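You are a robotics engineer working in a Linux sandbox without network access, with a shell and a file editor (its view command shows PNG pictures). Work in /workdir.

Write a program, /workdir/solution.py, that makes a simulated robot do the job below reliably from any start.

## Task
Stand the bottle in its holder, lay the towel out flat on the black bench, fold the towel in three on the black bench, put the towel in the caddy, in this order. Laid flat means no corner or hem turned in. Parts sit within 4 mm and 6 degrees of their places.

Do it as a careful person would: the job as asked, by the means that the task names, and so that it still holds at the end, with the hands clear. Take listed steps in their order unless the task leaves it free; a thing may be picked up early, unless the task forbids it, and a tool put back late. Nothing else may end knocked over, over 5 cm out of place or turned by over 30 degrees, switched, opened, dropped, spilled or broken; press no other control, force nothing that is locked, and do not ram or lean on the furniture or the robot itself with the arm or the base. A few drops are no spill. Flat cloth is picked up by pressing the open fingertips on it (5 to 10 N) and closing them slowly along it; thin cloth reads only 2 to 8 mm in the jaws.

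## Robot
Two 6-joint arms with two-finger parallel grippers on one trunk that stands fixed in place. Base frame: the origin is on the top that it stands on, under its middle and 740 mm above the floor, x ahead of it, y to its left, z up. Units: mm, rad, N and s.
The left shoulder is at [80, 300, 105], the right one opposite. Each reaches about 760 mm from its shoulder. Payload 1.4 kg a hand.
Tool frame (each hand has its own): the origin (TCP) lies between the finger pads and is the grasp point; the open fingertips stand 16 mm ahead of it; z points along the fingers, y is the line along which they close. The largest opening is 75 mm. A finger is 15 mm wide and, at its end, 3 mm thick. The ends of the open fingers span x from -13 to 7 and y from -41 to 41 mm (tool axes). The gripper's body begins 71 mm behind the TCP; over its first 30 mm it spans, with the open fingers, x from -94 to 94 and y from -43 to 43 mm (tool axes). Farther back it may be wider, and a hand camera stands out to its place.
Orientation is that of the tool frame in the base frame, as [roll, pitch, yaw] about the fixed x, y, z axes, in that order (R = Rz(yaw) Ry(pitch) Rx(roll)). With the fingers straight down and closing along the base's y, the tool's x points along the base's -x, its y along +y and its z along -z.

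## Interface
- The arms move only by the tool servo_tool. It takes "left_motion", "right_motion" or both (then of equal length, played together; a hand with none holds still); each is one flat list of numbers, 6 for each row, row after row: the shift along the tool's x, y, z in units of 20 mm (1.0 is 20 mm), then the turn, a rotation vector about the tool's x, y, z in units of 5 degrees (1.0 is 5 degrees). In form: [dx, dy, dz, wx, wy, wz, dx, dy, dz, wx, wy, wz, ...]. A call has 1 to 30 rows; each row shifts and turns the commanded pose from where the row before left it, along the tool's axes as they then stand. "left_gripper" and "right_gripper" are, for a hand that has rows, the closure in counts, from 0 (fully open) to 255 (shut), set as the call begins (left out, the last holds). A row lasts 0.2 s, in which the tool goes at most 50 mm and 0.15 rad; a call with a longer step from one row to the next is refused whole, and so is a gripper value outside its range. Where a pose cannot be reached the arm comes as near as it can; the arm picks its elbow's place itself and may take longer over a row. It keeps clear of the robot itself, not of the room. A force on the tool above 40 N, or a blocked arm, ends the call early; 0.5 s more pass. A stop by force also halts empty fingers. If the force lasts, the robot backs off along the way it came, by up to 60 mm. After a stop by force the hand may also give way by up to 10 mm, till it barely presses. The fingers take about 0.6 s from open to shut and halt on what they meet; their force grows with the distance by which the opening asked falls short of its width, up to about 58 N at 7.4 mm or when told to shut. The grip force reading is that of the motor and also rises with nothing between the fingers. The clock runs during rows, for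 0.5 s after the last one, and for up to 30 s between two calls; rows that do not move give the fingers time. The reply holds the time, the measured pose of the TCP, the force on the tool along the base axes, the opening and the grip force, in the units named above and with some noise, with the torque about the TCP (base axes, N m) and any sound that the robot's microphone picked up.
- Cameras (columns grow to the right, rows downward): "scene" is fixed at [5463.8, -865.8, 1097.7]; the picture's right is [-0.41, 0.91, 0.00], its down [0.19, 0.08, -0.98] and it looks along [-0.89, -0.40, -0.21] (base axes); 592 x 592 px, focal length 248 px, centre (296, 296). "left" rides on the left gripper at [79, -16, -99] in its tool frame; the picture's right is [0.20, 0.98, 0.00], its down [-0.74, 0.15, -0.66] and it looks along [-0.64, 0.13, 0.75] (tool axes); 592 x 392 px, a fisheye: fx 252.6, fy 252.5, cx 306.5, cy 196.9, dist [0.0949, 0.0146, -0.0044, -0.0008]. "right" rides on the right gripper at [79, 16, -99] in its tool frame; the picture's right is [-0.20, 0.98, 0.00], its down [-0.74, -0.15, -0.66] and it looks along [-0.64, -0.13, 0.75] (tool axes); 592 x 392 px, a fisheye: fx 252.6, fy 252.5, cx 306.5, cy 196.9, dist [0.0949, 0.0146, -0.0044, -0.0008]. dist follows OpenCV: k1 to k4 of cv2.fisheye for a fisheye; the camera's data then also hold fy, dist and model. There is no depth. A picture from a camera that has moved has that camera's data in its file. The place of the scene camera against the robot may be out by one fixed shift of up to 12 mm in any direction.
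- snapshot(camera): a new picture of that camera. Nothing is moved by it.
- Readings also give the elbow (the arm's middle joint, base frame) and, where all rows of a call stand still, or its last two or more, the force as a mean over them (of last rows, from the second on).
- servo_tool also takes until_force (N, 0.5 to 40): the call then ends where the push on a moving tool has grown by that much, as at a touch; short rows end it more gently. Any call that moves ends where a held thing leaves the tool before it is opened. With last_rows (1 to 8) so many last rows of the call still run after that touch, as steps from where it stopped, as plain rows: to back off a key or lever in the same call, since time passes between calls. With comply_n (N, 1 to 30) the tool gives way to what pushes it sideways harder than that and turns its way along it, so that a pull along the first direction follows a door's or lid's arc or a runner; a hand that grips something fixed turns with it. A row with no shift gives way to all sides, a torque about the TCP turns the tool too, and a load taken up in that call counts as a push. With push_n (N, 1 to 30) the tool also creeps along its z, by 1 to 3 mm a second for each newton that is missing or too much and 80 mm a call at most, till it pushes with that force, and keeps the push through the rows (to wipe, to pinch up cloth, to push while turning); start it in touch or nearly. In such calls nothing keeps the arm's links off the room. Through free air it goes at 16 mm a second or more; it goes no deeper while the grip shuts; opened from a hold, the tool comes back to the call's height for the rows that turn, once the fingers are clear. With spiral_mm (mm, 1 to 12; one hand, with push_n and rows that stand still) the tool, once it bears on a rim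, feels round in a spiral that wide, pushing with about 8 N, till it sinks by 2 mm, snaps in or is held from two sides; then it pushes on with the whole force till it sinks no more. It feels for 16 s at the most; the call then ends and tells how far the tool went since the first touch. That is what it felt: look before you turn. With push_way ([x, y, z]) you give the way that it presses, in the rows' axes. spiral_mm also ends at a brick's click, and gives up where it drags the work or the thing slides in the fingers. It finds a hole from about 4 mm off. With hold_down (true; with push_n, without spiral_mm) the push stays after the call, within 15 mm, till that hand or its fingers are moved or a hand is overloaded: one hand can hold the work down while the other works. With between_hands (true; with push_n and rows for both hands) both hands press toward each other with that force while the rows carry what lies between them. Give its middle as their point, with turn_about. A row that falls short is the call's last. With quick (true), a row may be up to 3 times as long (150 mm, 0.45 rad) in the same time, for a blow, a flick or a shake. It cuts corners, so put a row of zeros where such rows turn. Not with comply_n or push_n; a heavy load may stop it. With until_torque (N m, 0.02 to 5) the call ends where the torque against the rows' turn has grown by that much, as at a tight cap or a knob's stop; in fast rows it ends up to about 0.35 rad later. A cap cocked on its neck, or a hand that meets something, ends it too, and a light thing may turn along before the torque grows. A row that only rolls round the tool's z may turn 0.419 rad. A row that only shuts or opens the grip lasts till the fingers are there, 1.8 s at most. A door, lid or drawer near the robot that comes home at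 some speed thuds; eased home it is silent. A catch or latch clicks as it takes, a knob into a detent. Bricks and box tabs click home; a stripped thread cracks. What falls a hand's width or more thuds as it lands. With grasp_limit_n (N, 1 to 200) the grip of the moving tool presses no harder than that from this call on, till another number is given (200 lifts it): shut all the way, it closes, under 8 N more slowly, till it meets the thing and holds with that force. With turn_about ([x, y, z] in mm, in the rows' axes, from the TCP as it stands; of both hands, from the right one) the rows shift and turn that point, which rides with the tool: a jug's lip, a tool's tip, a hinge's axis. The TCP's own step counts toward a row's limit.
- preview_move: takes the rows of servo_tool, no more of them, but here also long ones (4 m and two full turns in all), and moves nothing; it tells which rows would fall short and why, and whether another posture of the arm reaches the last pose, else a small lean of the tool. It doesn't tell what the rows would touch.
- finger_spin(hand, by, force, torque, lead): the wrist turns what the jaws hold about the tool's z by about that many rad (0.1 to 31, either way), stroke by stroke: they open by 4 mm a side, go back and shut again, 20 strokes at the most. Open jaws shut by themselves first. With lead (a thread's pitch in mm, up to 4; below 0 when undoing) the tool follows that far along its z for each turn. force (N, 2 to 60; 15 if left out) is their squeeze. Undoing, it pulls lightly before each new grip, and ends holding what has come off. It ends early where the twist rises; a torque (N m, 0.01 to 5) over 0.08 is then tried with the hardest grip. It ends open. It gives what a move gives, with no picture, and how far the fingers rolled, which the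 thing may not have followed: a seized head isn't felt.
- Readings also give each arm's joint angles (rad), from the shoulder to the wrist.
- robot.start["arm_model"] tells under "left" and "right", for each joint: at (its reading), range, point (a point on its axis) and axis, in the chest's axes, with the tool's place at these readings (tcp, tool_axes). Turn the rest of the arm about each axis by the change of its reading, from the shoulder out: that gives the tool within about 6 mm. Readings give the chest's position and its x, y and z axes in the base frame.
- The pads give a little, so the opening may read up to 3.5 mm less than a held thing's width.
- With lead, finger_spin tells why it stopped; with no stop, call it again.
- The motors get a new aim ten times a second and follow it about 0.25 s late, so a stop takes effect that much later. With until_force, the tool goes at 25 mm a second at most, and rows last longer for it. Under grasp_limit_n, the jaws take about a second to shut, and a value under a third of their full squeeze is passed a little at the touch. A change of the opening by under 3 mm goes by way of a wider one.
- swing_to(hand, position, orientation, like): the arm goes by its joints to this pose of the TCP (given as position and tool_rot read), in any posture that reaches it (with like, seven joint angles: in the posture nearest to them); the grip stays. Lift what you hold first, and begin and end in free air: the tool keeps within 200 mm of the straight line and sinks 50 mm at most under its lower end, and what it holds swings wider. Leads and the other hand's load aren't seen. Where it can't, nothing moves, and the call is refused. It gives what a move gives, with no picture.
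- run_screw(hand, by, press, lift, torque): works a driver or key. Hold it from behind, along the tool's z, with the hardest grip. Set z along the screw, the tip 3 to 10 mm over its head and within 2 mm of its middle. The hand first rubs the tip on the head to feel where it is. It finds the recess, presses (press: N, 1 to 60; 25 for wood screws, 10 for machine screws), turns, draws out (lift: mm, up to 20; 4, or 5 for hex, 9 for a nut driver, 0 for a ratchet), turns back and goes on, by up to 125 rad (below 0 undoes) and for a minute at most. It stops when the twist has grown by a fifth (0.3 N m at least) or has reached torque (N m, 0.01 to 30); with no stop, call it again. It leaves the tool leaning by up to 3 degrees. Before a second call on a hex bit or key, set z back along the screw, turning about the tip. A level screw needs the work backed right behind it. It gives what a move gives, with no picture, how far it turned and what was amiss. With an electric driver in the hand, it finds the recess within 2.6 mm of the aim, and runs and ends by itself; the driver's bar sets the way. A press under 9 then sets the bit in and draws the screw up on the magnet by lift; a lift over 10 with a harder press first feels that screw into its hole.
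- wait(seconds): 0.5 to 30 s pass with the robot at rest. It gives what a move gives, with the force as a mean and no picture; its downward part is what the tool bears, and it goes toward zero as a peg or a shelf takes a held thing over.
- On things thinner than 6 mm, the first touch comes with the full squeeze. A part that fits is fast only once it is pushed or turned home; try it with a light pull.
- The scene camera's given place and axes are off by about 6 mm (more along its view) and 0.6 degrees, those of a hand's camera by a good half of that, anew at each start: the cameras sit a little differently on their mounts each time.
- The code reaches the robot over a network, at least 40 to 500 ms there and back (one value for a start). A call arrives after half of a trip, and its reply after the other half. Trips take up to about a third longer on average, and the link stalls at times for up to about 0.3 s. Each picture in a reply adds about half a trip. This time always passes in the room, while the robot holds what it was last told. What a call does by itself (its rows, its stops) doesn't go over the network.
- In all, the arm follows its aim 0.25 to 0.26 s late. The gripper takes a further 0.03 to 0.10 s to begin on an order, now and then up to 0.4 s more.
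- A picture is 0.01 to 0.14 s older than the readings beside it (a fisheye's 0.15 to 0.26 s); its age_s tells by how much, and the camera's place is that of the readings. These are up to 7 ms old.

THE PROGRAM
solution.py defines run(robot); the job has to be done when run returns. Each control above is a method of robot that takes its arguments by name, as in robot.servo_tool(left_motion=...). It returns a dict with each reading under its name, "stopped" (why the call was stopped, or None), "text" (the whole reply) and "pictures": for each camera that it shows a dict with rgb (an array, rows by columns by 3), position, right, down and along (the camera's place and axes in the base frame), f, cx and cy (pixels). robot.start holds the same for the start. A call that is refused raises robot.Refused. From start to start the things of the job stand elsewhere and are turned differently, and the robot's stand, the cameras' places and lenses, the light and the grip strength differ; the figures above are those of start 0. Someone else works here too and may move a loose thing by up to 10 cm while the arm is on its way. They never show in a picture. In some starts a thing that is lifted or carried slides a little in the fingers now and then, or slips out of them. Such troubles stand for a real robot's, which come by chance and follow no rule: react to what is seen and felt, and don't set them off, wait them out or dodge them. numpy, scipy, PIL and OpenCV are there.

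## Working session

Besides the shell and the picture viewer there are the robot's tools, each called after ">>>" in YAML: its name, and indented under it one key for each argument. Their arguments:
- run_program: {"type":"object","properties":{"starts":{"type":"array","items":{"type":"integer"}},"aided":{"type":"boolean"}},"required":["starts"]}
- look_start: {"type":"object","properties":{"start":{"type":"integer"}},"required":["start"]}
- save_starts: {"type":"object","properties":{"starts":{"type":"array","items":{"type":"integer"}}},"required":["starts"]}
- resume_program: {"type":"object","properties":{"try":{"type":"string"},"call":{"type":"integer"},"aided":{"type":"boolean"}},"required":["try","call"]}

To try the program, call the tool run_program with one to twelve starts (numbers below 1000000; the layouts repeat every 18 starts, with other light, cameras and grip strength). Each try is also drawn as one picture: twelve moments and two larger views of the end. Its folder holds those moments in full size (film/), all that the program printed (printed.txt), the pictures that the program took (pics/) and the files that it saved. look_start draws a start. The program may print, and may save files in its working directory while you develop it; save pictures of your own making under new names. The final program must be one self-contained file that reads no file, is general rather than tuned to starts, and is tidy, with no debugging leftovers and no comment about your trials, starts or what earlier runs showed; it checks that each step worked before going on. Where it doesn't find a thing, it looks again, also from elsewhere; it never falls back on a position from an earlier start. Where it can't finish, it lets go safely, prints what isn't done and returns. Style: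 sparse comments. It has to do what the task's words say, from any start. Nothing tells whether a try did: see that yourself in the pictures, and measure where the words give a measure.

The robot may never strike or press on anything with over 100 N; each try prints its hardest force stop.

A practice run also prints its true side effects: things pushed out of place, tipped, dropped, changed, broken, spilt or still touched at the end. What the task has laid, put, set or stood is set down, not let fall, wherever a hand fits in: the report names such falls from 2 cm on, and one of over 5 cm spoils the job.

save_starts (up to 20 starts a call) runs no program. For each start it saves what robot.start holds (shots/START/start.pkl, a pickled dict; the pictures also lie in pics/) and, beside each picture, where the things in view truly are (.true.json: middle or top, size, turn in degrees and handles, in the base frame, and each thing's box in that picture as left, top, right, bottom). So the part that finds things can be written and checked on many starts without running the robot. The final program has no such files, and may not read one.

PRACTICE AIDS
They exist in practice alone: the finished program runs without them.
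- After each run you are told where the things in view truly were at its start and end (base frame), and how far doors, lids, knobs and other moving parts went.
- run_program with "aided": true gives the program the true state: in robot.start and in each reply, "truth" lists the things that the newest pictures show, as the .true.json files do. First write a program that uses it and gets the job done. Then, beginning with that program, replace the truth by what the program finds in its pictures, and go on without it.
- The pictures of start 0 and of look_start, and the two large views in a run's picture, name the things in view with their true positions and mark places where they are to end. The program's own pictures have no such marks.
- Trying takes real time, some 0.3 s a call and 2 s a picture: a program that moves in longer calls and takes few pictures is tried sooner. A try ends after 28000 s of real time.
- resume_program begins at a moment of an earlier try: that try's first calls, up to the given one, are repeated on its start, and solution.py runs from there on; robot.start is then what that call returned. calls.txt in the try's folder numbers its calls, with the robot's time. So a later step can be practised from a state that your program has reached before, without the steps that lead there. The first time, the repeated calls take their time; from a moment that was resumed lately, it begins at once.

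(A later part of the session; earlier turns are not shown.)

```bash
cd /workdir/dev; cat p4_cloth.py p5_flat.py
```

```text
# ---------------------------------------------------------------- handling cloth

def hover(rig, spots, height, width):
    """Bring the fingertips over these (place, tool axes)."""
    rig.swing({hand: rig.arms[hand].solve(eased(rig.arms[hand], (at(p, height), R))) for hand, (p, R) in spots.items()},
              dict.fromkeys(spots, width), still=1)


def approachable(rig, spots, height, slack):
    """Whether the hands can come down on these (place, tool axes) from a height."""
    try:
        return rig.clear({hand: [eased(rig.arms[hand], (at(p, height), R)), (at(p, 5), R)]
                          for hand, (p, R) in spots.items()}, slack)
    except Trouble:
        return False


def press(rig, spots, newtons, strokes=None, height=0):
    """Set the fingertips down at these (place, tool axes), then draw them through the strokes' shifts."""
    rig.move({hand: [(at(p, height + 18), R)] for hand, (p, R) in spots.items()}, 20, still=1)
    aims = {hand: p + np.clip(p - rig.pose(hand)[0][:2], -8, 8) for hand, (p, R) in spots.items()}
    down = rig.plan({hand: [(at(aims[hand], height - 1), R)] for hand, (_, R) in spots.items()}, 10)
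    along = down and rig.plan({hand: [(at(aims[hand] + shift, height - 1), R) for shift in (strokes[hand] if strokes else [0])]
                               for hand, (_, R) in spots.items()}, 7, {hand: down[hand][-1] for hand in spots})
    if not along:
        raise Trouble("a place on the towel is out of reach")
    rig.play({hand: down[hand] + [rig.arms[hand].pushing(q, -UP * newtons[hand]) for q in down[hand][-1:] * 2 + along[hand]]
              for hand in spots}, still=1)


def lift_off(rig, hands, height=45):
    """Take the push off without sliding, and rise."""
    poses = {hand: rig.pose(hand) for hand in hands}
    rig.move({hand: [raised(pose, 4), eased(rig.arms[hand], (at(pose[0], height), pose[1]))]
              for hand, pose in poses.items()}, 20)


def holding(rig, hand):
    return 0.25 < rig.width(hand) < 20


def check_hold(rig):
    if not all(holding(rig, hand) for hand in rig.laden):
        raise Trouble("the towel is not in the fingers")


def pinch(rig, spots, height=0):
    press(rig, spots, dict.fromkeys(spots, 7), height=height)
    rig.grip(dict.fromkeys(spots, 0), 8, grasp_limit_n=200)
    rig.laden = set(spots)
    note("pinched", [rig.width(hand) for hand in spots])
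    check_hold(rig)


def release(rig, width):
    rig.grip(dict.fromkeys(rig.laden, width))
    rig.laden = set()


def lower_towel(rig, site):
    """Bring the pinched towel back over the free bench and down onto it."""
    poses = {hand: rig.pose(hand) for hand in rig.laden}
    for hand, (point, R) in poses.items():
        if point[1] * SIDE[hand] > 300 and point[2] > 35:
            arm = rig.arms[hand]
            place = arm.base + unit(point[:2] - arm.base) * max(300, norm(point[:2] - arm.base))
            up = eased(arm, (at(place, HANG_HEIGHT), R))
            back = eased(arm, (at(site.home, HANG_HEIGHT), turn(UP * (heading(site.home - arm.base) - heading(place - arm.base))) @ R))
            rig.move({hand: [up] + circling(arm, up, back)})
            poses[hand] = back
    if max(point[2] for point, _ in poses.values()) > 35:
        places = {hand: np.clip(point[:2], [190, -190], [min(site.front - 170, 330), 190]) for hand, (point, _) in poses.items()}
        rig.move({hand: [eased(rig.arms[hand], (at(places[hand], 25), R))] for hand, (_, R) in poses.items()}, 24)
    rig.laden = set()


def see_towel(rig, site):
    """The towel from above, with more views for as long as a part of it is hidden."""
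    rig.swing(dict.fromkeys(HANDS, OVERVIEW), dict.fromkeys(HANDS, 0), still=2)
    site.views = [rig.look(hand) for hand in HANDS]
    rig.laden = {view.hand for view in site.views if holding(rig, view.hand) and red_in_fingers(view)}
    if rig.laden:
        raise Trouble("the towel clings to the fingers")
    towel, more = Towel(site.views), look_round(rig, [OVER_MIDDLE])
    while not towel.whole() and len(site.views) < 8:
        site.views.append(next(more))
        towel = Towel(site.views)
    tw(rig, 'look'); mark(rig, 'look')
    if towel.area < 0.08:
        raise Trouble("the towel is not to be seen on the bench")
    site.towel = towel
    return towel


def work_axes(arm, place, yaw, lean):
    """Tool axes about this heading for work at a place on the bench, or None."""
    for swerve in (0, 15, -15, 35, -35):
        for leant in (lean, min(33, lean + 10), max(3, lean - 7)):
            R = facing(yaw + swerve * DEG, leant * DEG)
            joints = [arm.solve((at(place, z), R), margin=0.06) for z in (0, 25)]
            if all(q is not None for q in joints) and norm(place - arm.base) > 160 + leant and arm.mast_gap(joints[0]) > 8:
                return R
    return None


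class Corner:
    """A corner of the towel, and how a hand pinches the hem beside it."""

    def __init__(self, tip, outward, toward):
        self.tip, self.outward, self.axes = tip, outward, None
        side = np.sign(left_of(-outward) @ toward)
        self.along, self.inward = (way(heading(-outward) + k * side * 45 * DEG) for k in (1, -1))
        self.yaw = heading(toward) + np.clip(wrapped(heading(self.along) - heading(toward)), -0.3, 0.3)

    def place(self):
        return self.tip + 14 * self.along + 8 * self.inward


def spots_of(corners):
    return {hand: (corner.place(), corner.axes) for hand, corner in corners.items()}


def hem_grips(rig, ends):
    """For the two (tip, outward) ends of a hem, each hand's Corner; None if the hands cannot take them."""
    ends = sorted(ends, key=lambda end: -end[0][1])
    span = ends[1][0] - ends[0][0]
    if abs(span[1]) < 0.45 * norm(span):
        return None
    corners = {hand: Corner(*end, span * SIDE[hand]) for hand, end in zip(HANDS, ends)}
    least = np.interp(norm(span) - 28, [100, 150, 210, 265], [29, 22, 14, 7])
    for more in ((0, 0), (6, 6), (-6, 12), (12, -6), (12, 12), (20, 20)):
        for (hand, corner), extra in zip(corners.items(), more):
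            corner.axes = work_axes(rig.arms[hand], corner.place(), corner.yaw, min(33, least + extra))
        if all(corner.axes is not None for corner in corners.values()) and approachable(rig, spots_of(corners), 70, 8):
            return corners
    return None


def take_hem(rig, corners, within=35):
    """Pinch a hem at both ends, after a close look at each."""
    hover(rig, spots_of(corners), 70, 40)
    for hand, corner in corners.items():
        tip = Towel([rig.look(hand)]).tip_near(corner.tip, corner.outward, within)
        note("corner", hand, corner.tip, tip)
        if tip is None:
            raise Trouble("the towel's corner is not where it was")
        corner.tip = tip
    pinch(rig, spots_of(corners))


def within_reach(rig, hand, place):
    for centre, room in ((rig.arms[hand].base, 175), (0, 125)):
        place = centre + unit(place - centre) * max(room, norm(place - centre))
    return place


def hands_for(place):
    return HANDS if place[1] > 0 else HANDS[::-1]


def stroke(rig, tracks, newtons):
    """Draw shut fingers over the towel, each hand along its places. Tells whether the arms had room for it."""
    starts, ends, shifts = {}, {}, {}
    for hand, places in tracks.items():
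        arm, places = rig.arms[hand], np.array([within_reach(rig, hand, place) for place in places])
        apart = np.array(tracks.get(other(hand), 3 * places - 2 * arm.base)) - places
        radial = heading(places.mean(0) - arm.base)
        yaw = radial + np.clip(wrapped(heading(apart.mean(0)) - radial), -1, 1)
        lean = np.clip(norm(places - arm.base).min() - 170, 3, np.interp(norm(apart).min(), [130, 270], [28, 10]))
        R = eased(arm, (at(max(places, key=lambda p: norm(p - arm.base)), 18), facing(yaw, lean * DEG)))[1]
        starts[hand], ends[hand] = ((p - R[:2, 0] * min(5, lean / 2), R) for p in places[[0, -1]])
        shifts[hand] = places[1:] - places[0]
    if not (approachable(rig, starts, 50, 6) and approachable(rig, ends, 20, 3)):
        return False
    hover(rig, starts, 50, 0)
    press(rig, starts, newtons, shifts)
    note("stroked", {hand: (np.array(tracks[hand]).round().astype(int).tolist(), rig.pose(hand)[0]) for hand in tracks})
    lift_off(rig, tracks)
    return True


# ---------------------------------------------------------------- laying the towel flat

ROUNDS = 24


def pair(x, half, z, lean):
    """Both hands' poses on a hem that runs across the bench."""
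    return {hand: (np.array([x, SIDE[hand] * half, z]), facing(-SIDE[hand] * 90 * DEG, lean * DEG)) for hand in HANDS}


def move_pair(rig, poses, pace=30, still=0):
    rig.move({hand: [eased(rig.arms[hand], pose[hand]) for pose in poses] for hand in HANDS}, pace, still=still)


def pull_taut(rig, x):
    """Raise the pinched hem and part the hands until it holds them back. Gives half their distance."""
    reached = min(norm(rig.pose("left")[0] - rig.pose("right")[0]) / 2, 130)
    move_pair(rig, [{hand: raised(rig.pose(hand), 25) for hand in HANDS},
                    pair(x, reached, 70, np.interp(reached, [60, 110], [32, 18]))], 20)
    for half in [half for half in (103, 118, 133, 148) if half > reached + 5]:
        move_pair(rig, [pair(x, half, 70, 18)], 10, still=2)
        reached = (rig.pose("left")[0][1] - rig.pose("right")[0][1]) / 2
        if reached < half - 8:
            break
    check_hold(rig)
    return reached


def spread(rig, site, corners):
    """Hang the towel taut from one hem and lay it down, trailing toward the robot."""
    take_hem(rig, corners)
    left, right = corners["left"], corners["right"]
    flipped = left_of(right.tip - left.tip) @ (left.inward + right.inward) < 0
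    x, near = np.clip((left.tip[0] + right.tip[0]) / 2, 240, 380), np.clip(site.front - 285, 152, 175)
    half, run = pull_taut(rig, x) + 4, min(375, site.front + 20 - near)
    lean = np.interp(half, [80, 100, 135], [28, 20, 9])
    move_pair(rig, [pair((x + near + run) / 2, half, 190, lean + 5), pair(near + run, half, 315, lean)], still=2)
    path = [(run, 0, np.interp(run, [265, 380], [240, 295])), (265, 0, 240), (140, 0, 130), (30, 4, 25), (0, 7, 8)]
    move_pair(rig, [pair(near + ahead, half - slack, z, lean) for ahead, slack, z in path], 24, still=1)
    note("laid", "flipped" if flipped else "straight", round(half), round(lean)); tw(rig, 'laid')
    release(rig, 16 if flipped else 36)
    if flipped:
        move_pair(rig, [pair(near - 18, half - 4, 10, lean)], 10)
    lift_off(rig, HANDS, 110)


def wipe_out(rig, sheet, gap):
    """Wipe a turned-over hem outward, along the weave, while the other hand holds the towel."""
    parts = sheet.axes @ gap.inward
    k = int(abs(parts[1]) > 2 * abs(parts[0]))
    into = sheet.axes[k] * np.sign(parts[k])
    line = np.clip(sheet.local(gap.edge), 11 - sheet.half, sheet.half - 11)
    line[k] = -np.sign(parts[k]) * sheet.half[k]
    rim = sheet.point(line)
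    start = rim + into * max((gap.edge + gap.inward * (gap.depth - 6) - rim) @ into, 28)
    aside = -sheet.axes[1 - k] * np.sign(line[1 - k])
    for offset in (0, 40, 80):
        for distance in (230, 270):
            held = rim + into * distance + aside * offset
            for hand in hands_for(1.5 * start - held):
                if stroke(rig, {hand: [start, rim - into * 25], other(hand): [held, held]}, {hand: 1.5, other(hand): 7}):
                    return
    raise Trouble("an edge of the towel is out of reach")


def flatten(rig, sheet, gap):
    """Open the fingers on the towel: the inner one holds it while the outer one sweeps a raised edge down."""
    place, opening = gap.edge + gap.inward * (gap.depth + 6), 2 * gap.depth + 12
    for hand in hands_for(place):
        arm = rig.arms[hand]
        radial = heading(place - arm.base)
        R = work_axes(arm, place, radial + wrapped(heading(gap.inward) + np.pi / 2 - radial, np.pi), 4)
        if R is None:
            continue
        spots = {hand: (place, tipped(R, -gap.inward, 4 * DEG))}
        if approachable(rig, spots, 50, 10):
            hover(rig, spots, 50, 0)
            press(rig, spots, {hand: 4})
            point, R = arm.pose(rig.aim(hand))
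            rig.move({hand: [(point - at(gap.inward, 0) * opening * 0.6, R)]}, 20, {hand: opening}, still=1)
            return lift_off(rig, [hand])
    raise Trouble("an edge of the towel is out of reach")


def drag(rig, towel, centre):
    """Draw the towel by its leading side toward this place."""
    points = PLANE[shrunk(towel.mask, 18)][::50, :2]
    for ahead in (60, 0, -60) if len(points) else ():
        start = points[np.argmin(norm(points - towel.centre - unit(centre - towel.centre) * ahead))]
        for hand in hands_for(start):
            if stroke(rig, {hand: [start, start + centre - towel.centre]}, {hand: 2}):
                return
    raise Trouble("the towel is out of reach")


def slide(rig, towel, centre, angle):
    """Slide the towel's middle to this place with both hands, turning it by the angle."""
    shift, steps = centre - towel.centre, np.linspace(0, 1, 2 + int(abs(angle) / 0.3))
    room = PLANE[shrunk(towel.mask, 28)][::20, :2] - towel.centre
    for ahead in (50 * unit(shift)[0] * (abs(angle) < 0.5), 0, 50) if len(room) else ():
        tracks = {}
        for hand in HANDS:
            grip = room[np.argmin(norm(room - [ahead, 0] - SIDE[hand] * 110 * way(np.pi / 2 - angle / 2)))]
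            tracks[hand] = np.array([towel.centre + shift * t + turn(UP * angle * t)[:2, :2] @ grip for t in steps])
            tracks[hand][-1] += 6 * unit(tracks[hand][-1] - tracks[hand][-2])
        if stroke(rig, tracks, dict.fromkeys(HANDS, 2)):
            return
    drag(rig, towel, centre)


def misplaced(rig, site, sheet, slack=0):
    room = min(norm(corner - rig.arms[hand].base) for hand, corner in zip(HANDS, sheet.corners))
    beyond = sheet.towel.outline[:, 0].max() - min(site.front + 1, 500)
    return max(162 - room, beyond, abs(sheet.yaw) / DEG - 9, abs(sheet.centre[1]) - 40) > slack


def open_out(rig, site, towel):
    """Lay a crumpled towel out from its best hem, or bring it where the hands have room."""
    hems = towel.hems()[:8]
    for quality, *ends in hems:
        if quality < 0.5 * hems[0][0] and norm(towel.centre - site.home) > 40:
            break
        corners = hem_grips(rig, [(towel.outline[i], outward) for _, i, outward in ends])
        if corners:
            return spread(rig, site, corners)
    note("drag", towel.centre)
    drag(rig, towel, site.home)


def lay_anew(rig, site, sheet):
    """Lay a mostly open towel again from a sound hem, turning that to the far side if need be. Tells whether it did."""
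    near, right, far, left = map(sheet.worst, range(4))
    note("sides", np.array([near, right, far, left]))
    if min(near, far) > 45 and min(left, right) < 0.6 * min(near, far):
        angle = (np.pi / 2 if right < left else -np.pi / 2) - sheet.yaw
        slide(rig, sheet.towel, np.minimum(site.home, [site.front - 175, 0]), angle)
        return False
    corners = hem_grips(rig, [sheet.tip(k) for k in ((0, 1) if far > max(45, near) else (2, 3))])
    if corners:
        spread(rig, site, corners)
    else:
        slide(rig, sheet.towel, site.home, -sheet.yaw)
    return bool(corners)


class Smoothing:
    """What has been tried on the towel's faults since it was last laid, and what is left to try."""

    def __init__(self, allowance):
        self.treated, self.slides, self.allowance = [], 0, allowance

    def failures(self, sheet, gap):
        return sum(norm(gap.edge - sheet.centre - place) < 50 and gap.depth > 0.7 * before for place, before in self.treated)

    def remedy(self, sheet, gap, rolled):
        """The next thing to do about a fault, or None."""
        if gap.depth < 20:
            remedies = [flatten] if gap.depth < 10.5 else [flatten, wipe_out, flatten]
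        else:
            remedies = [wipe_out] * 2 if sheet.local(gap.edge)[0] < -50 and (rolled or gap.depth < 38) else []
        return (remedies[self.failures(sheet, gap):] + [None])[0]

    def choose(self, sheet):
        """The (remedy, fault) to try next; (None, None) if the towel is flat, and no remedy if it has to be laid anew."""
        faults = sheet.faults()
        rolled = [gap for gap in faults if gap.depth > 20 and gap.inward @ sheet.axes[0] > 0.9]
        options = [(self.remedy(sheet, gap, rolled), gap) for gap in rolled + faults]
        options = [(remedy, gap) for remedy, gap in options if remedy or gap.depth > self.allowance]
        return min(options, key=lambda option: option[0] is flatten, default=(None, None))


def lay_flat(rig, site):
    smoothing = Smoothing(12)
    for _ in range(ROUNDS):
        try:
            towel = see_towel(rig, site)
            if towel.area < 0.6:
                smoothing = Smoothing(12)
                note("ACT open")
                open_out(rig, site, towel)
                continue
            sheet = Sheet(towel)
            remedy, gap = smoothing.choose(sheet)
            if gap and not remedy:
                note("ACT again", round(gap.depth))
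                if lay_anew(rig, site, sheet):
                    smoothing = Smoothing(min(16, smoothing.allowance + 2))
            elif smoothing.slides < 3 and misplaced(rig, site, sheet, 15 if gap else 0):
                smoothing.slides += 1
                note("ACT slide", sheet.centre, round(sheet.yaw / DEG))
                slide(rig, towel, site.home + towel.centre - sheet.centre, -sheet.yaw)
            elif gap:
                note("ACT", remedy.__name__.split("_")[0], round(gap.depth), gap.edge)
                smoothing.treated.append((gap.edge - sheet.centre, gap.depth))
                remedy(rig, sheet, gap)
            else:
                note("ACT flat")
                return
        except Trouble as trouble:
            print("laying the towel out:", trouble)
            let_go(rig, site)
    raise Trouble("the towel does not lie flat")
```

```bash
cd /workdir/dev; cat p6_fold.py p7_run.py; cat off.py; cat seq.py bay.py nt.sh acts.sh
```

```text
# ---------------------------------------------------------------- folding and stowing

HANG_HEIGHT = 345.0
DEPTHS = [(280, 305), (180, 214), (85, 116)]  # of the towel when flat, folded once and folded twice


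def folded(towel, times):
    """The towel as a Sheet if it lies neatly, folded so many times; else None."""
    least, most = DEPTHS[times]
    depth = towel.area * TOWEL
    sheet = Sheet(towel, depth) if least < depth < most else None
    note("folded", times, round(depth), sheet and round(sheet.misfit, 1))
    return sheet if sheet and sheet.misfit < 12 else None


def edge_shift(view, corner, toward, along):
    """How far the towel's edge beside a corner has moved this way."""
    close = Towel([view])
    offsets = close.outline[~close.hidden] - corner if close.found else np.zeros((0, 2))
    shifts = offsets[(abs(offsets @ along - 50) < 30) & (abs(offsets @ toward) < 40)] @ toward
    note("shift", len(shifts), len(shifts) and round(np.median(shifts), 1))
    return np.median(shifts) if len(shifts) > 20 else -12


def fold_over(rig, site, sheet, away):
    """Carry the near hem two thirds across the towel, or the far hem back onto the fold."""
    ends, opposite = ((0, 1), (3, 2))[::1 if away else -1]
    short, tilt, height = (140, 34, 14) if away else (40, 42, 20)
    corners = hem_grips(rig, [sheet.tip(k) for k in ends])
    if not corners:
        return slide(rig, sheet.towel, site.home + sheet.axes[0] * (TOWEL / 2 - sheet.half[0]), -sheet.yaw)
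    take_hem(rig, corners, 22)
    toward, starts = sheet.axes[0] * (1 if away else -1), {hand: rig.pose(hand)[0][:2] for hand in HANDS}
    goals = {hand: sheet.meeting(k) + 16 * corners[hand].along - toward * short for hand, k in zip(HANDS, opposite)}

    def arc(hand, t, beyond=0):
        place = starts[hand] + (goals[hand] - starts[hand]) * (1 - np.cos(t * np.pi)) / 2 + toward * beyond
        R = tipped(tipped(corners[hand].axes, corners[hand].along, 12 * DEG * t), -toward, tilt * DEG * max(0, 2 * t - 1))
        return eased(rig.arms[hand], (at(place, 55 * abs(np.sin(t * np.pi)) ** 0.8 + height * t), R))

    rig.move({hand: [arc(hand, k / 8) for k in (1, 2, 3, 4)] for hand in HANDS}, 20, still=2)
    check_hold(rig)
    for hand, k in zip(HANDS, opposite):
        goals[hand] = goals[hand] + toward * edge_shift(rig.look(hand), sheet.meeting(k), toward, corners[hand].along)
    rig.move({hand: [arc(hand, k / 8) for k in (5, 6, 7, 8)] for hand in HANDS}, 20, still=1)
    rig.settle({hand: arc(hand, 1) for hand in HANDS}, 4)
    note("over", [rig.pose(hand)[0] - arc(hand, 1)[0] for hand in HANDS], [rig.pose(hand)[1][0, 2].round(2) for hand in HANDS]); tw(rig, 'over')
    release(rig, 16)
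    rig.move({hand: [raised(arc(hand, 1, 20), 3)] for hand in HANDS}, 12)
    lift_off(rig, HANDS, 90)


def fold(rig, site, times):
    """Bring the towel to so many folds, from one fewer."""
    for _ in range(4):
        sheet = folded(site.towel, times - 1)
        if not sheet:
            break
        try:
            note("ACT fold", times)
            fold_over(rig, site, sheet, times == 1)
        except Trouble as trouble:
            print("folding:", trouble)
            let_go(rig, site)
        if folded(see_towel(rig, site), times):
            return
    raise Trouble("the towel is not neatly folded")


def fold_in_three(rig, site):
    fold(rig, site, 1)
    fold(rig, site, 2)


def find_caddy(rig, site):
    """The caddy, found from the bottle that stands in it."""
    for view in look_round(rig, [OVER_SIDE], [site.main]):
        bottle = standing_bottle(view, FLOOR)
        if bottle is not None:
            site.holder, caddy = bottle.foot[:2], Caddy(view, bottle.foot[:2])
            note("caddy", caddy.bay, round(heading(caddy.axes[0]) / DEG, 1), round(caddy.strength, 3))
            ends = np.array([[at(caddy.bay + x * caddy.axes[0], FLOOR) for x in (-170, 170)]])
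            if caddy.strength > 0.04 and view.sample(view.free, ends).min() > 0.5:
                return caddy
    raise Trouble("the caddy is not to be seen")


def hanging(rig, hand, place, z, body, tilt=0):
    """The hand's pose on the end of a strip that runs from it toward body."""
    R = facing(heading(body) + SIDE[hand] * np.pi / 2)
    return eased(rig.arms[hand], (at(place, z), tipped(R, body, tilt * DEG)), body)


def lift_strip(rig, hand, place, body, floor=0):
    """Pinch the folded towel at one end, through all layers, and lift it till it hangs."""
    pinch(rig, {hand: (place, hanging(rig, hand, place, 0, body)[1])}, floor + 3)
    route = [hanging(rig, hand, place + body * ahead, z, body, tilt)
             for ahead, z, tilt in ((0, 30, 0), (35, 120, 20), (85, 240, 42), (115, HANG_HEIGHT, 52))]
    rig.move({hand: route}, 24, still=2)
    check_hold(rig)
    return route[-1]


def take_strip(rig, hand, strip):
    """Take the folded towel from the bench. Gives the hand's pose and the way that the strip ran."""
    body = -SIDE[hand] * strip.axes[1]
    place = strip.centre - body * (TOWEL / 2 - 12)
    hover(rig, {hand: (place, hanging(rig, hand, place, 0, body)[1])}, 80, 50)
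    close = Towel([rig.look(hand)])
    if not close.found:
        raise Trouble("the towel is not where it was")
    along, across = ((close.outline - place) @ axis for axis in (body, left_of(body)))
    end, sides = along[(abs(across) < 25) & (along < 60)], across[(along > 5) & (along < 45)]
    note("end", len(end) and np.median(end), len(sides) and (sides.min(), sides.max()))
    if not (len(end) and len(sides)) or abs(np.median(end) + 12) > 12 or abs(sides.min() + sides.max()) > 24:
        raise Trouble("the towel is not where it was")
    place = place + body * (np.median(end) + 12) + left_of(body) * (sides.min() + sides.max()) / 2
    return lift_strip(rig, hand, place, body), body


def take_back(rig, site, caddy, cloth):
    """Take a badly laid towel out of the caddy by its near end, and hang it over the bench."""
    hand, inside = site.main, cloth[(abs(cloth) < [165, 70]).all(1)]
    end = inside[inside[:, 0] < np.percentile(inside[:, 0], 0.5) + 24].mean(0) if len(inside) else np.zeros(2)
    if end[0] > -50:
        raise Trouble("the towel cannot be pinched in the caddy")
    place = caddy.bay + np.clip(end, [-132, -35], [0, 35]) @ caddy.axes
    hover(rig, {hand: (place, hanging(rig, hand, place, 0, caddy.axes[0])[1])}, 150, 50)
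    pose, body = lift_strip(rig, hand, place, caddy.axes[0], FLOOR), np.array([0, -SIDE[hand]])
    over_bench = hanging(rig, hand, site.home + [35, 0] - body * 20, HANG_HEIGHT, body, 52)
    rig.move({hand: circling(rig.arms[hand], pose, over_bench)}, 24, still=2)
    return over_bench, body


def see_tail(rig, site, body):
    """Look at the hanging strip with the other hand: how far its lower end is to the left, and how far down."""
    rig.swing({site.helper: ACROSS}, {site.helper: 0}, still=4)
    tip = rig.pose(site.main)[0]
    view, plane = rig.look(site.helper), grid(-180, 181, 0, 170, 2.0)[..., :2]
    points = at(tip[:2] + body * 12, 0) + plane @ np.array([at(left_of(body), 0), UP])
    patches = blobs(redness(view.sample(view.rgb, points)) > 0.33, 300)
    if not patches:
        raise Trouble("the towel does not hang from the fingers")
    across, z = plane[tuple(max(patches, key=len).T[::-1])].T
    tail = across[z < z.min() + 70]
    note("tail", tail.min(), tail.max(), z.min(), tip)
    if np.ptp(tail) > 150 or not 240 < tip[2] - z.min() < 310:
        raise Trouble("the towel has come unfolded")
    return (tail.min() + tail.max()) / 2, tip[2] - z.min()


def lay_in(rig, site, caddy, pose, skew, length):
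    """Carry the hanging strip over the caddy's large bay and lay it in, far end first."""
    hand, body = site.main, caddy.axes[0]
    path = ((128, HANG_HEIGHT, 52), (128, length + 32, 52), (128, length, 48), (96, length - 38, 42),
            (32, 185, 32), (-32, 120, 20), (-92, 60, 10), (-127, 16, 0))
    route = [hanging(rig, hand, caddy.bay + body * ahead - left_of(body) * skew * min(1, z / length), z, body, tilt)
             for ahead, z, tilt in path]
    rig.swing({site.helper: ASIDE})
    rig.move({hand: circling(rig.arms[hand], pose, route[0])}, 24, still=5)
    check_hold(rig)
    tw(rig, 'hang')
    bottle = standing_bottle(rig.look(hand), FLOOR)
    note("holder", bottle and bottle.foot, caddy.holder)
    if bottle is not None and norm(bottle.foot[:2] - caddy.holder) > 15:
        raise Trouble("the caddy is not where it was")
    rig.move({hand: route[1:2]}, 15, still=3, exact=True)
    note("aim", route[1][0], rig.pose(hand)[0]); tw(rig, 'aim')
    rig.move({hand: route[2:]}, 18, still=1)
    note("end", route[-1][0], rig.pose(hand)[0]); tw(rig, 'in')
    release(rig, 22)
    lift_off(rig, [hand], 130)


def cloth_at(caddy):
    """Points of the towel in and round the caddy's large bay, along and across it."""
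    view = caddy.view
    red = np.vstack(blobs((redness(blur(view.rgb, 0.7)) > 0.36) & view.free, 200) + [np.zeros((0, 2))])
    points = (view.ground(red, FLOOR + 8)[:, :2] - caddy.bay) @ caddy.axes.T
    return points[(abs(points) < [260, 150]).all(1)]


def fills_bay(cloth):
    """Whether these points are those of a folded towel that lies within the bay's walls."""
    low, high = np.percentile(cloth, [0.2, 99.8], 0)
    note("bay", low, high)
    return (np.maximum(-low, high) < [176, 82]).all() and (high - low > [255, 70]).all() and high[1] - low[1] < 135


def stow(rig, site):
    """Put the folded towel into the caddy."""
    for tries in range(5):
        caddy = find_caddy(rig, site)
        cloth = cloth_at(caddy)
        there = len(cloth) > 500
        tw(rig, 'look'); mark(rig, 'bay' if there else 'caddy')
        if there and fills_bay(cloth):
            return
        strip = not there and folded(see_towel(rig, site) if tries else site.towel, 2)
        if tries == 4 or not (there or strip):
            break
        try:
            note("ACT stow" if strip else "ACT back")
            pose, body = take_strip(rig, site.main, strip) if strip else take_back(rig, site, caddy, cloth)
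            tw(rig, 'lifted')
            lay_in(rig, site, caddy, pose, *see_tail(rig, site, body))
        except Trouble as trouble:
            print("stowing:", trouble)
            let_go(rig, site)
    raise Trouble("the towel does not lie folded in the caddy")


# ---------------------------------------------------------------- the job

STEPS = [("stand the bottle in its holder", stand_bottle), ("lay the towel out flat", lay_flat),
         ("fold the towel in three", fold_in_three), ("put the towel in the caddy", stow)]
SETBACKS = 4


def do_job(rig, site=None, done=0):
    for _ in range(SETBACKS):
        try:
            site = site or Site(rig)
            for _, step in STEPS[done:]:
                step(rig, site)
                done += 1
            break
        except Exception as trouble:
            print(f"could not {STEPS[done][0]}: {trouble}")
            note(traceback.format_exc())
            let_go(rig, site)
            done = min(done, 1)  # after any setback with the towel, it is laid out anew
    with suppress(Trouble):
        rig.swing(dict.fromkeys(HANDS, PARKED), dict.fromkeys(HANDS, OPENING))
    print("not done: " + ", ".join(name for name, _ in STEPS[done:]) if STEPS[done:] else "all done")
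import pickle,sys,glob,os,json
from PIL import Image
exec(open('/workdir/dev/p1_core.py').read())
for _f in sorted(glob.glob('/workdir/dev/p[2-9]_*.py')): exec(open(_f).read())
exec(open('/workdir/dev/devlib.py').read())
def rdir(run): return glob.glob(f'/workdir/runs/{run}')[0]
def load(run,call=None,light=False):
    d=rdir(run); call=call or max(int(f.split('_')[-1][:-4]) for f in glob.glob(d+'/state_*.pkl'))
    return _load(f'{d}/state_{call}.pkl',None,light)
def log(run): return pickle.load(open(rdir(run)+'/log.pkl','rb'))
def views(run,rig=None):
    rig=rig or load(run); L=log(run); out=[]; now=L[0][2]
    for i,(n,k,r) in enumerate(L):
        if n=='snapshot':
            h=k['camera']
            if h in HANDS and h+'_joint angles' in now:
                v=View(r['pictures'][h],h,rig.arms[h],np.array(now[h+'_joint angles'])[JOINTS],now[h+'_gripper_width']); v.truth=r.get('truth'); v.i=i; v.width=now[h+'_gripper_width']; out.append(v)
        elif 'left_position' in r: now=r
    return out
def save(im,name='m'): Image.fromarray(np.clip(im,0,255).astype(np.uint8)).save(f'/workdir/pics/{name}.png')
def tile(ims,cols):
    h=max(i.shape[0] for i in ims);w=max(i.shape[1] for i in ims)
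    W=np.zeros((((len(ims)+cols-1)//cols)*h,cols*w,3))
    for k,i in enumerate(ims):
        if i.ndim==2: i=np.dstack([i]*3)
        W[(k//cols)*h:(k//cols)*h+i.shape[0],(k%cols)*w:(k%cols)*w+i.shape[1]]=i
    return W
def topdown(v,x0=60,x1=480,y0=-230,y1=230,step=0.5,z=1.0,truth=True):
    G=grid(x0,x1,y0,y1,step,z); im=np.ascontiguousarray(v.sample(v.rgb,G)[::-1,::-1]).clip(0,255).astype(np.uint8)
    px=lambda p:(int((y1-step-p[1])/step),int((x1-step-p[0])/step))
    for t in (getattr(v,'truth',None) or []) if truth else []:
        for c in t.get('own_corners',[]): cv2.circle(im,px(c),3,(0,255,0),1)
    return im
def fused(V,x0=60,x1=500,y0=-220,y1=220,step=0.8,gain=1.25):
    G=grid(x0,x1,y0,y1,step,1.5); t=0;W=0
    for v in V:
        w=(v.sample(shrunk(v.free,3),G)+1e-4)*(400*v.eye[2]/np.sum((G-v.eye)**2,2))**6; t=t+v.sample(v.rgb,G)*w[...,None]; W=W+w
    im=np.ascontiguousarray((gain*t/W[...,None])[::-1,::-1]).clip(0,255).astype(np.uint8)
    return im,(lambda p:(int((y1-step-p[1])/step),int((x1-step-p[0])/step)))
def overviews(run):
    V=views(run); return [(a,b) for a,b in zip(V,V[1:]) if b.i==a.i+1 and a.hand=='left' and b.hand=='right' and abs(a.read-OVERVIEW).max()<0.1 and abs(b.read-OVERVIEW).max()<0.1]
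def label(im,t): cv2.putText(im,str(t),(4,14),0,0.5,(255,255,255)); return im
def runs(r): return sorted((os.path.basename(d) for d in glob.glob(f'/workdir/runs/{r}_start*')),key=lambda s:int(s.split('start')[1]))
# seq.py step cols RUN_startN[:slice] ... : every look with the action that followed
from off import *
import re
ims=[]
for run in sys.argv[3:]:
    run,_,rng=run.partition(':'); txt=open(rdir(run)+'/notes.txt').read()
    acts={int(m[1]):m[2] for m in re.finditer(r'#(\d+) t=\S+ (?:ACT )?((?<=ACT ).*|DONE)',txt)}
    calls=[int(m[1]) for m in re.finditer(r'#(\d+) t=\S+ MARK look',txt)]
    for c in eval(f'calls[{rng or ":"}]'):
        try: o=load(run,c,light=True).site.views
        except Exception as e: print(run,c,e); continue
        T=Towel(o); im,px=fused(o,90,490,-200,200,float(sys.argv[1]))
        if 0.28<T.area<0.75 and acts.get(c,'').split()[:1] in (['fold'],['stow'],[]):
            S=Sheet(T,T.area*TOWEL); cv2.polylines(im,[np.array([px(c) for c in S.corners])],True,(0,200,0),1); cv2.putText(im,f'{T.area*TOWEL:.0f} m{S.misfit:.0f}',px(S.centre+[0,30]),0,0.45,(255,255,0))
        elif T.area>0.6:
            S=Sheet(T); cv2.polylines(im,[np.array([px(c) for c in S.corners])],True,(0,200,0),1); done=[]
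            for d,e,w in S.faults():
                if d>4 and all(norm(e-q)>70 for q in done): done.append(e); cv2.putText(im,f'{d:.0f}',px(e+unit(S.centre-e)*35+[0,8]),0,0.45,(255,255,0))
        ims.append(label(im,f"{run.split('start')[1]} #{c} "+' '.join(acts.get(c,'').split()[:2])))
save(tile(ims,int(sys.argv[2])))
# bay.py RUN cols: the last view of the caddy from above
from off import *
ims=[]
for run in runs(sys.argv[1]):
    txt=open(rdir(run)+'/notes.txt').read()
    if 'MARK bay' not in txt: continue
    V=views(run); 
    v=[v for v in V if abs(v.read-OVER_SIDE)[1:].max()<0.1][-1]
    c=Caddy(v,standing_bottle(v,FLOOR).foot[:2])
    G=grid(c.bay[0]-190,c.bay[0]+190,c.bay[1]-110,c.bay[1]+110,0.66,10)
    im=np.ascontiguousarray(np.swapaxes(v.sample(v.rgb,G),0,1)[::-1]).clip(0,255).astype(np.uint8)
    ims.append(label(im,run))
save(tile(ims,int(sys.argv[2])))
# nt.sh RUN "starts" pattern
for s in $2; do echo "== $s"; grep -E "$3" /workdir/runs/$1_start$s/notes.txt | sed 's/array//g; s/np.float64//g; s/  */ /g' | cut -c1-${4:-200}; done
for d in $(ls -d /workdir/runs/$1_start* | sort -t t -k3 -n); do echo "${d##*start}: $(grep -E 'ACT|look TOWEL|DONE' $d/notes.txt | sed -E 's/.*TOWEL.*open 0?\.?([0-9.]+) top.*/(\1)/; s/.*ACT ([a-z]+) ?([0-9]*).*/\1\2/; s/.*DONE/DONE/' | tr '\n' ' ')"; done
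```

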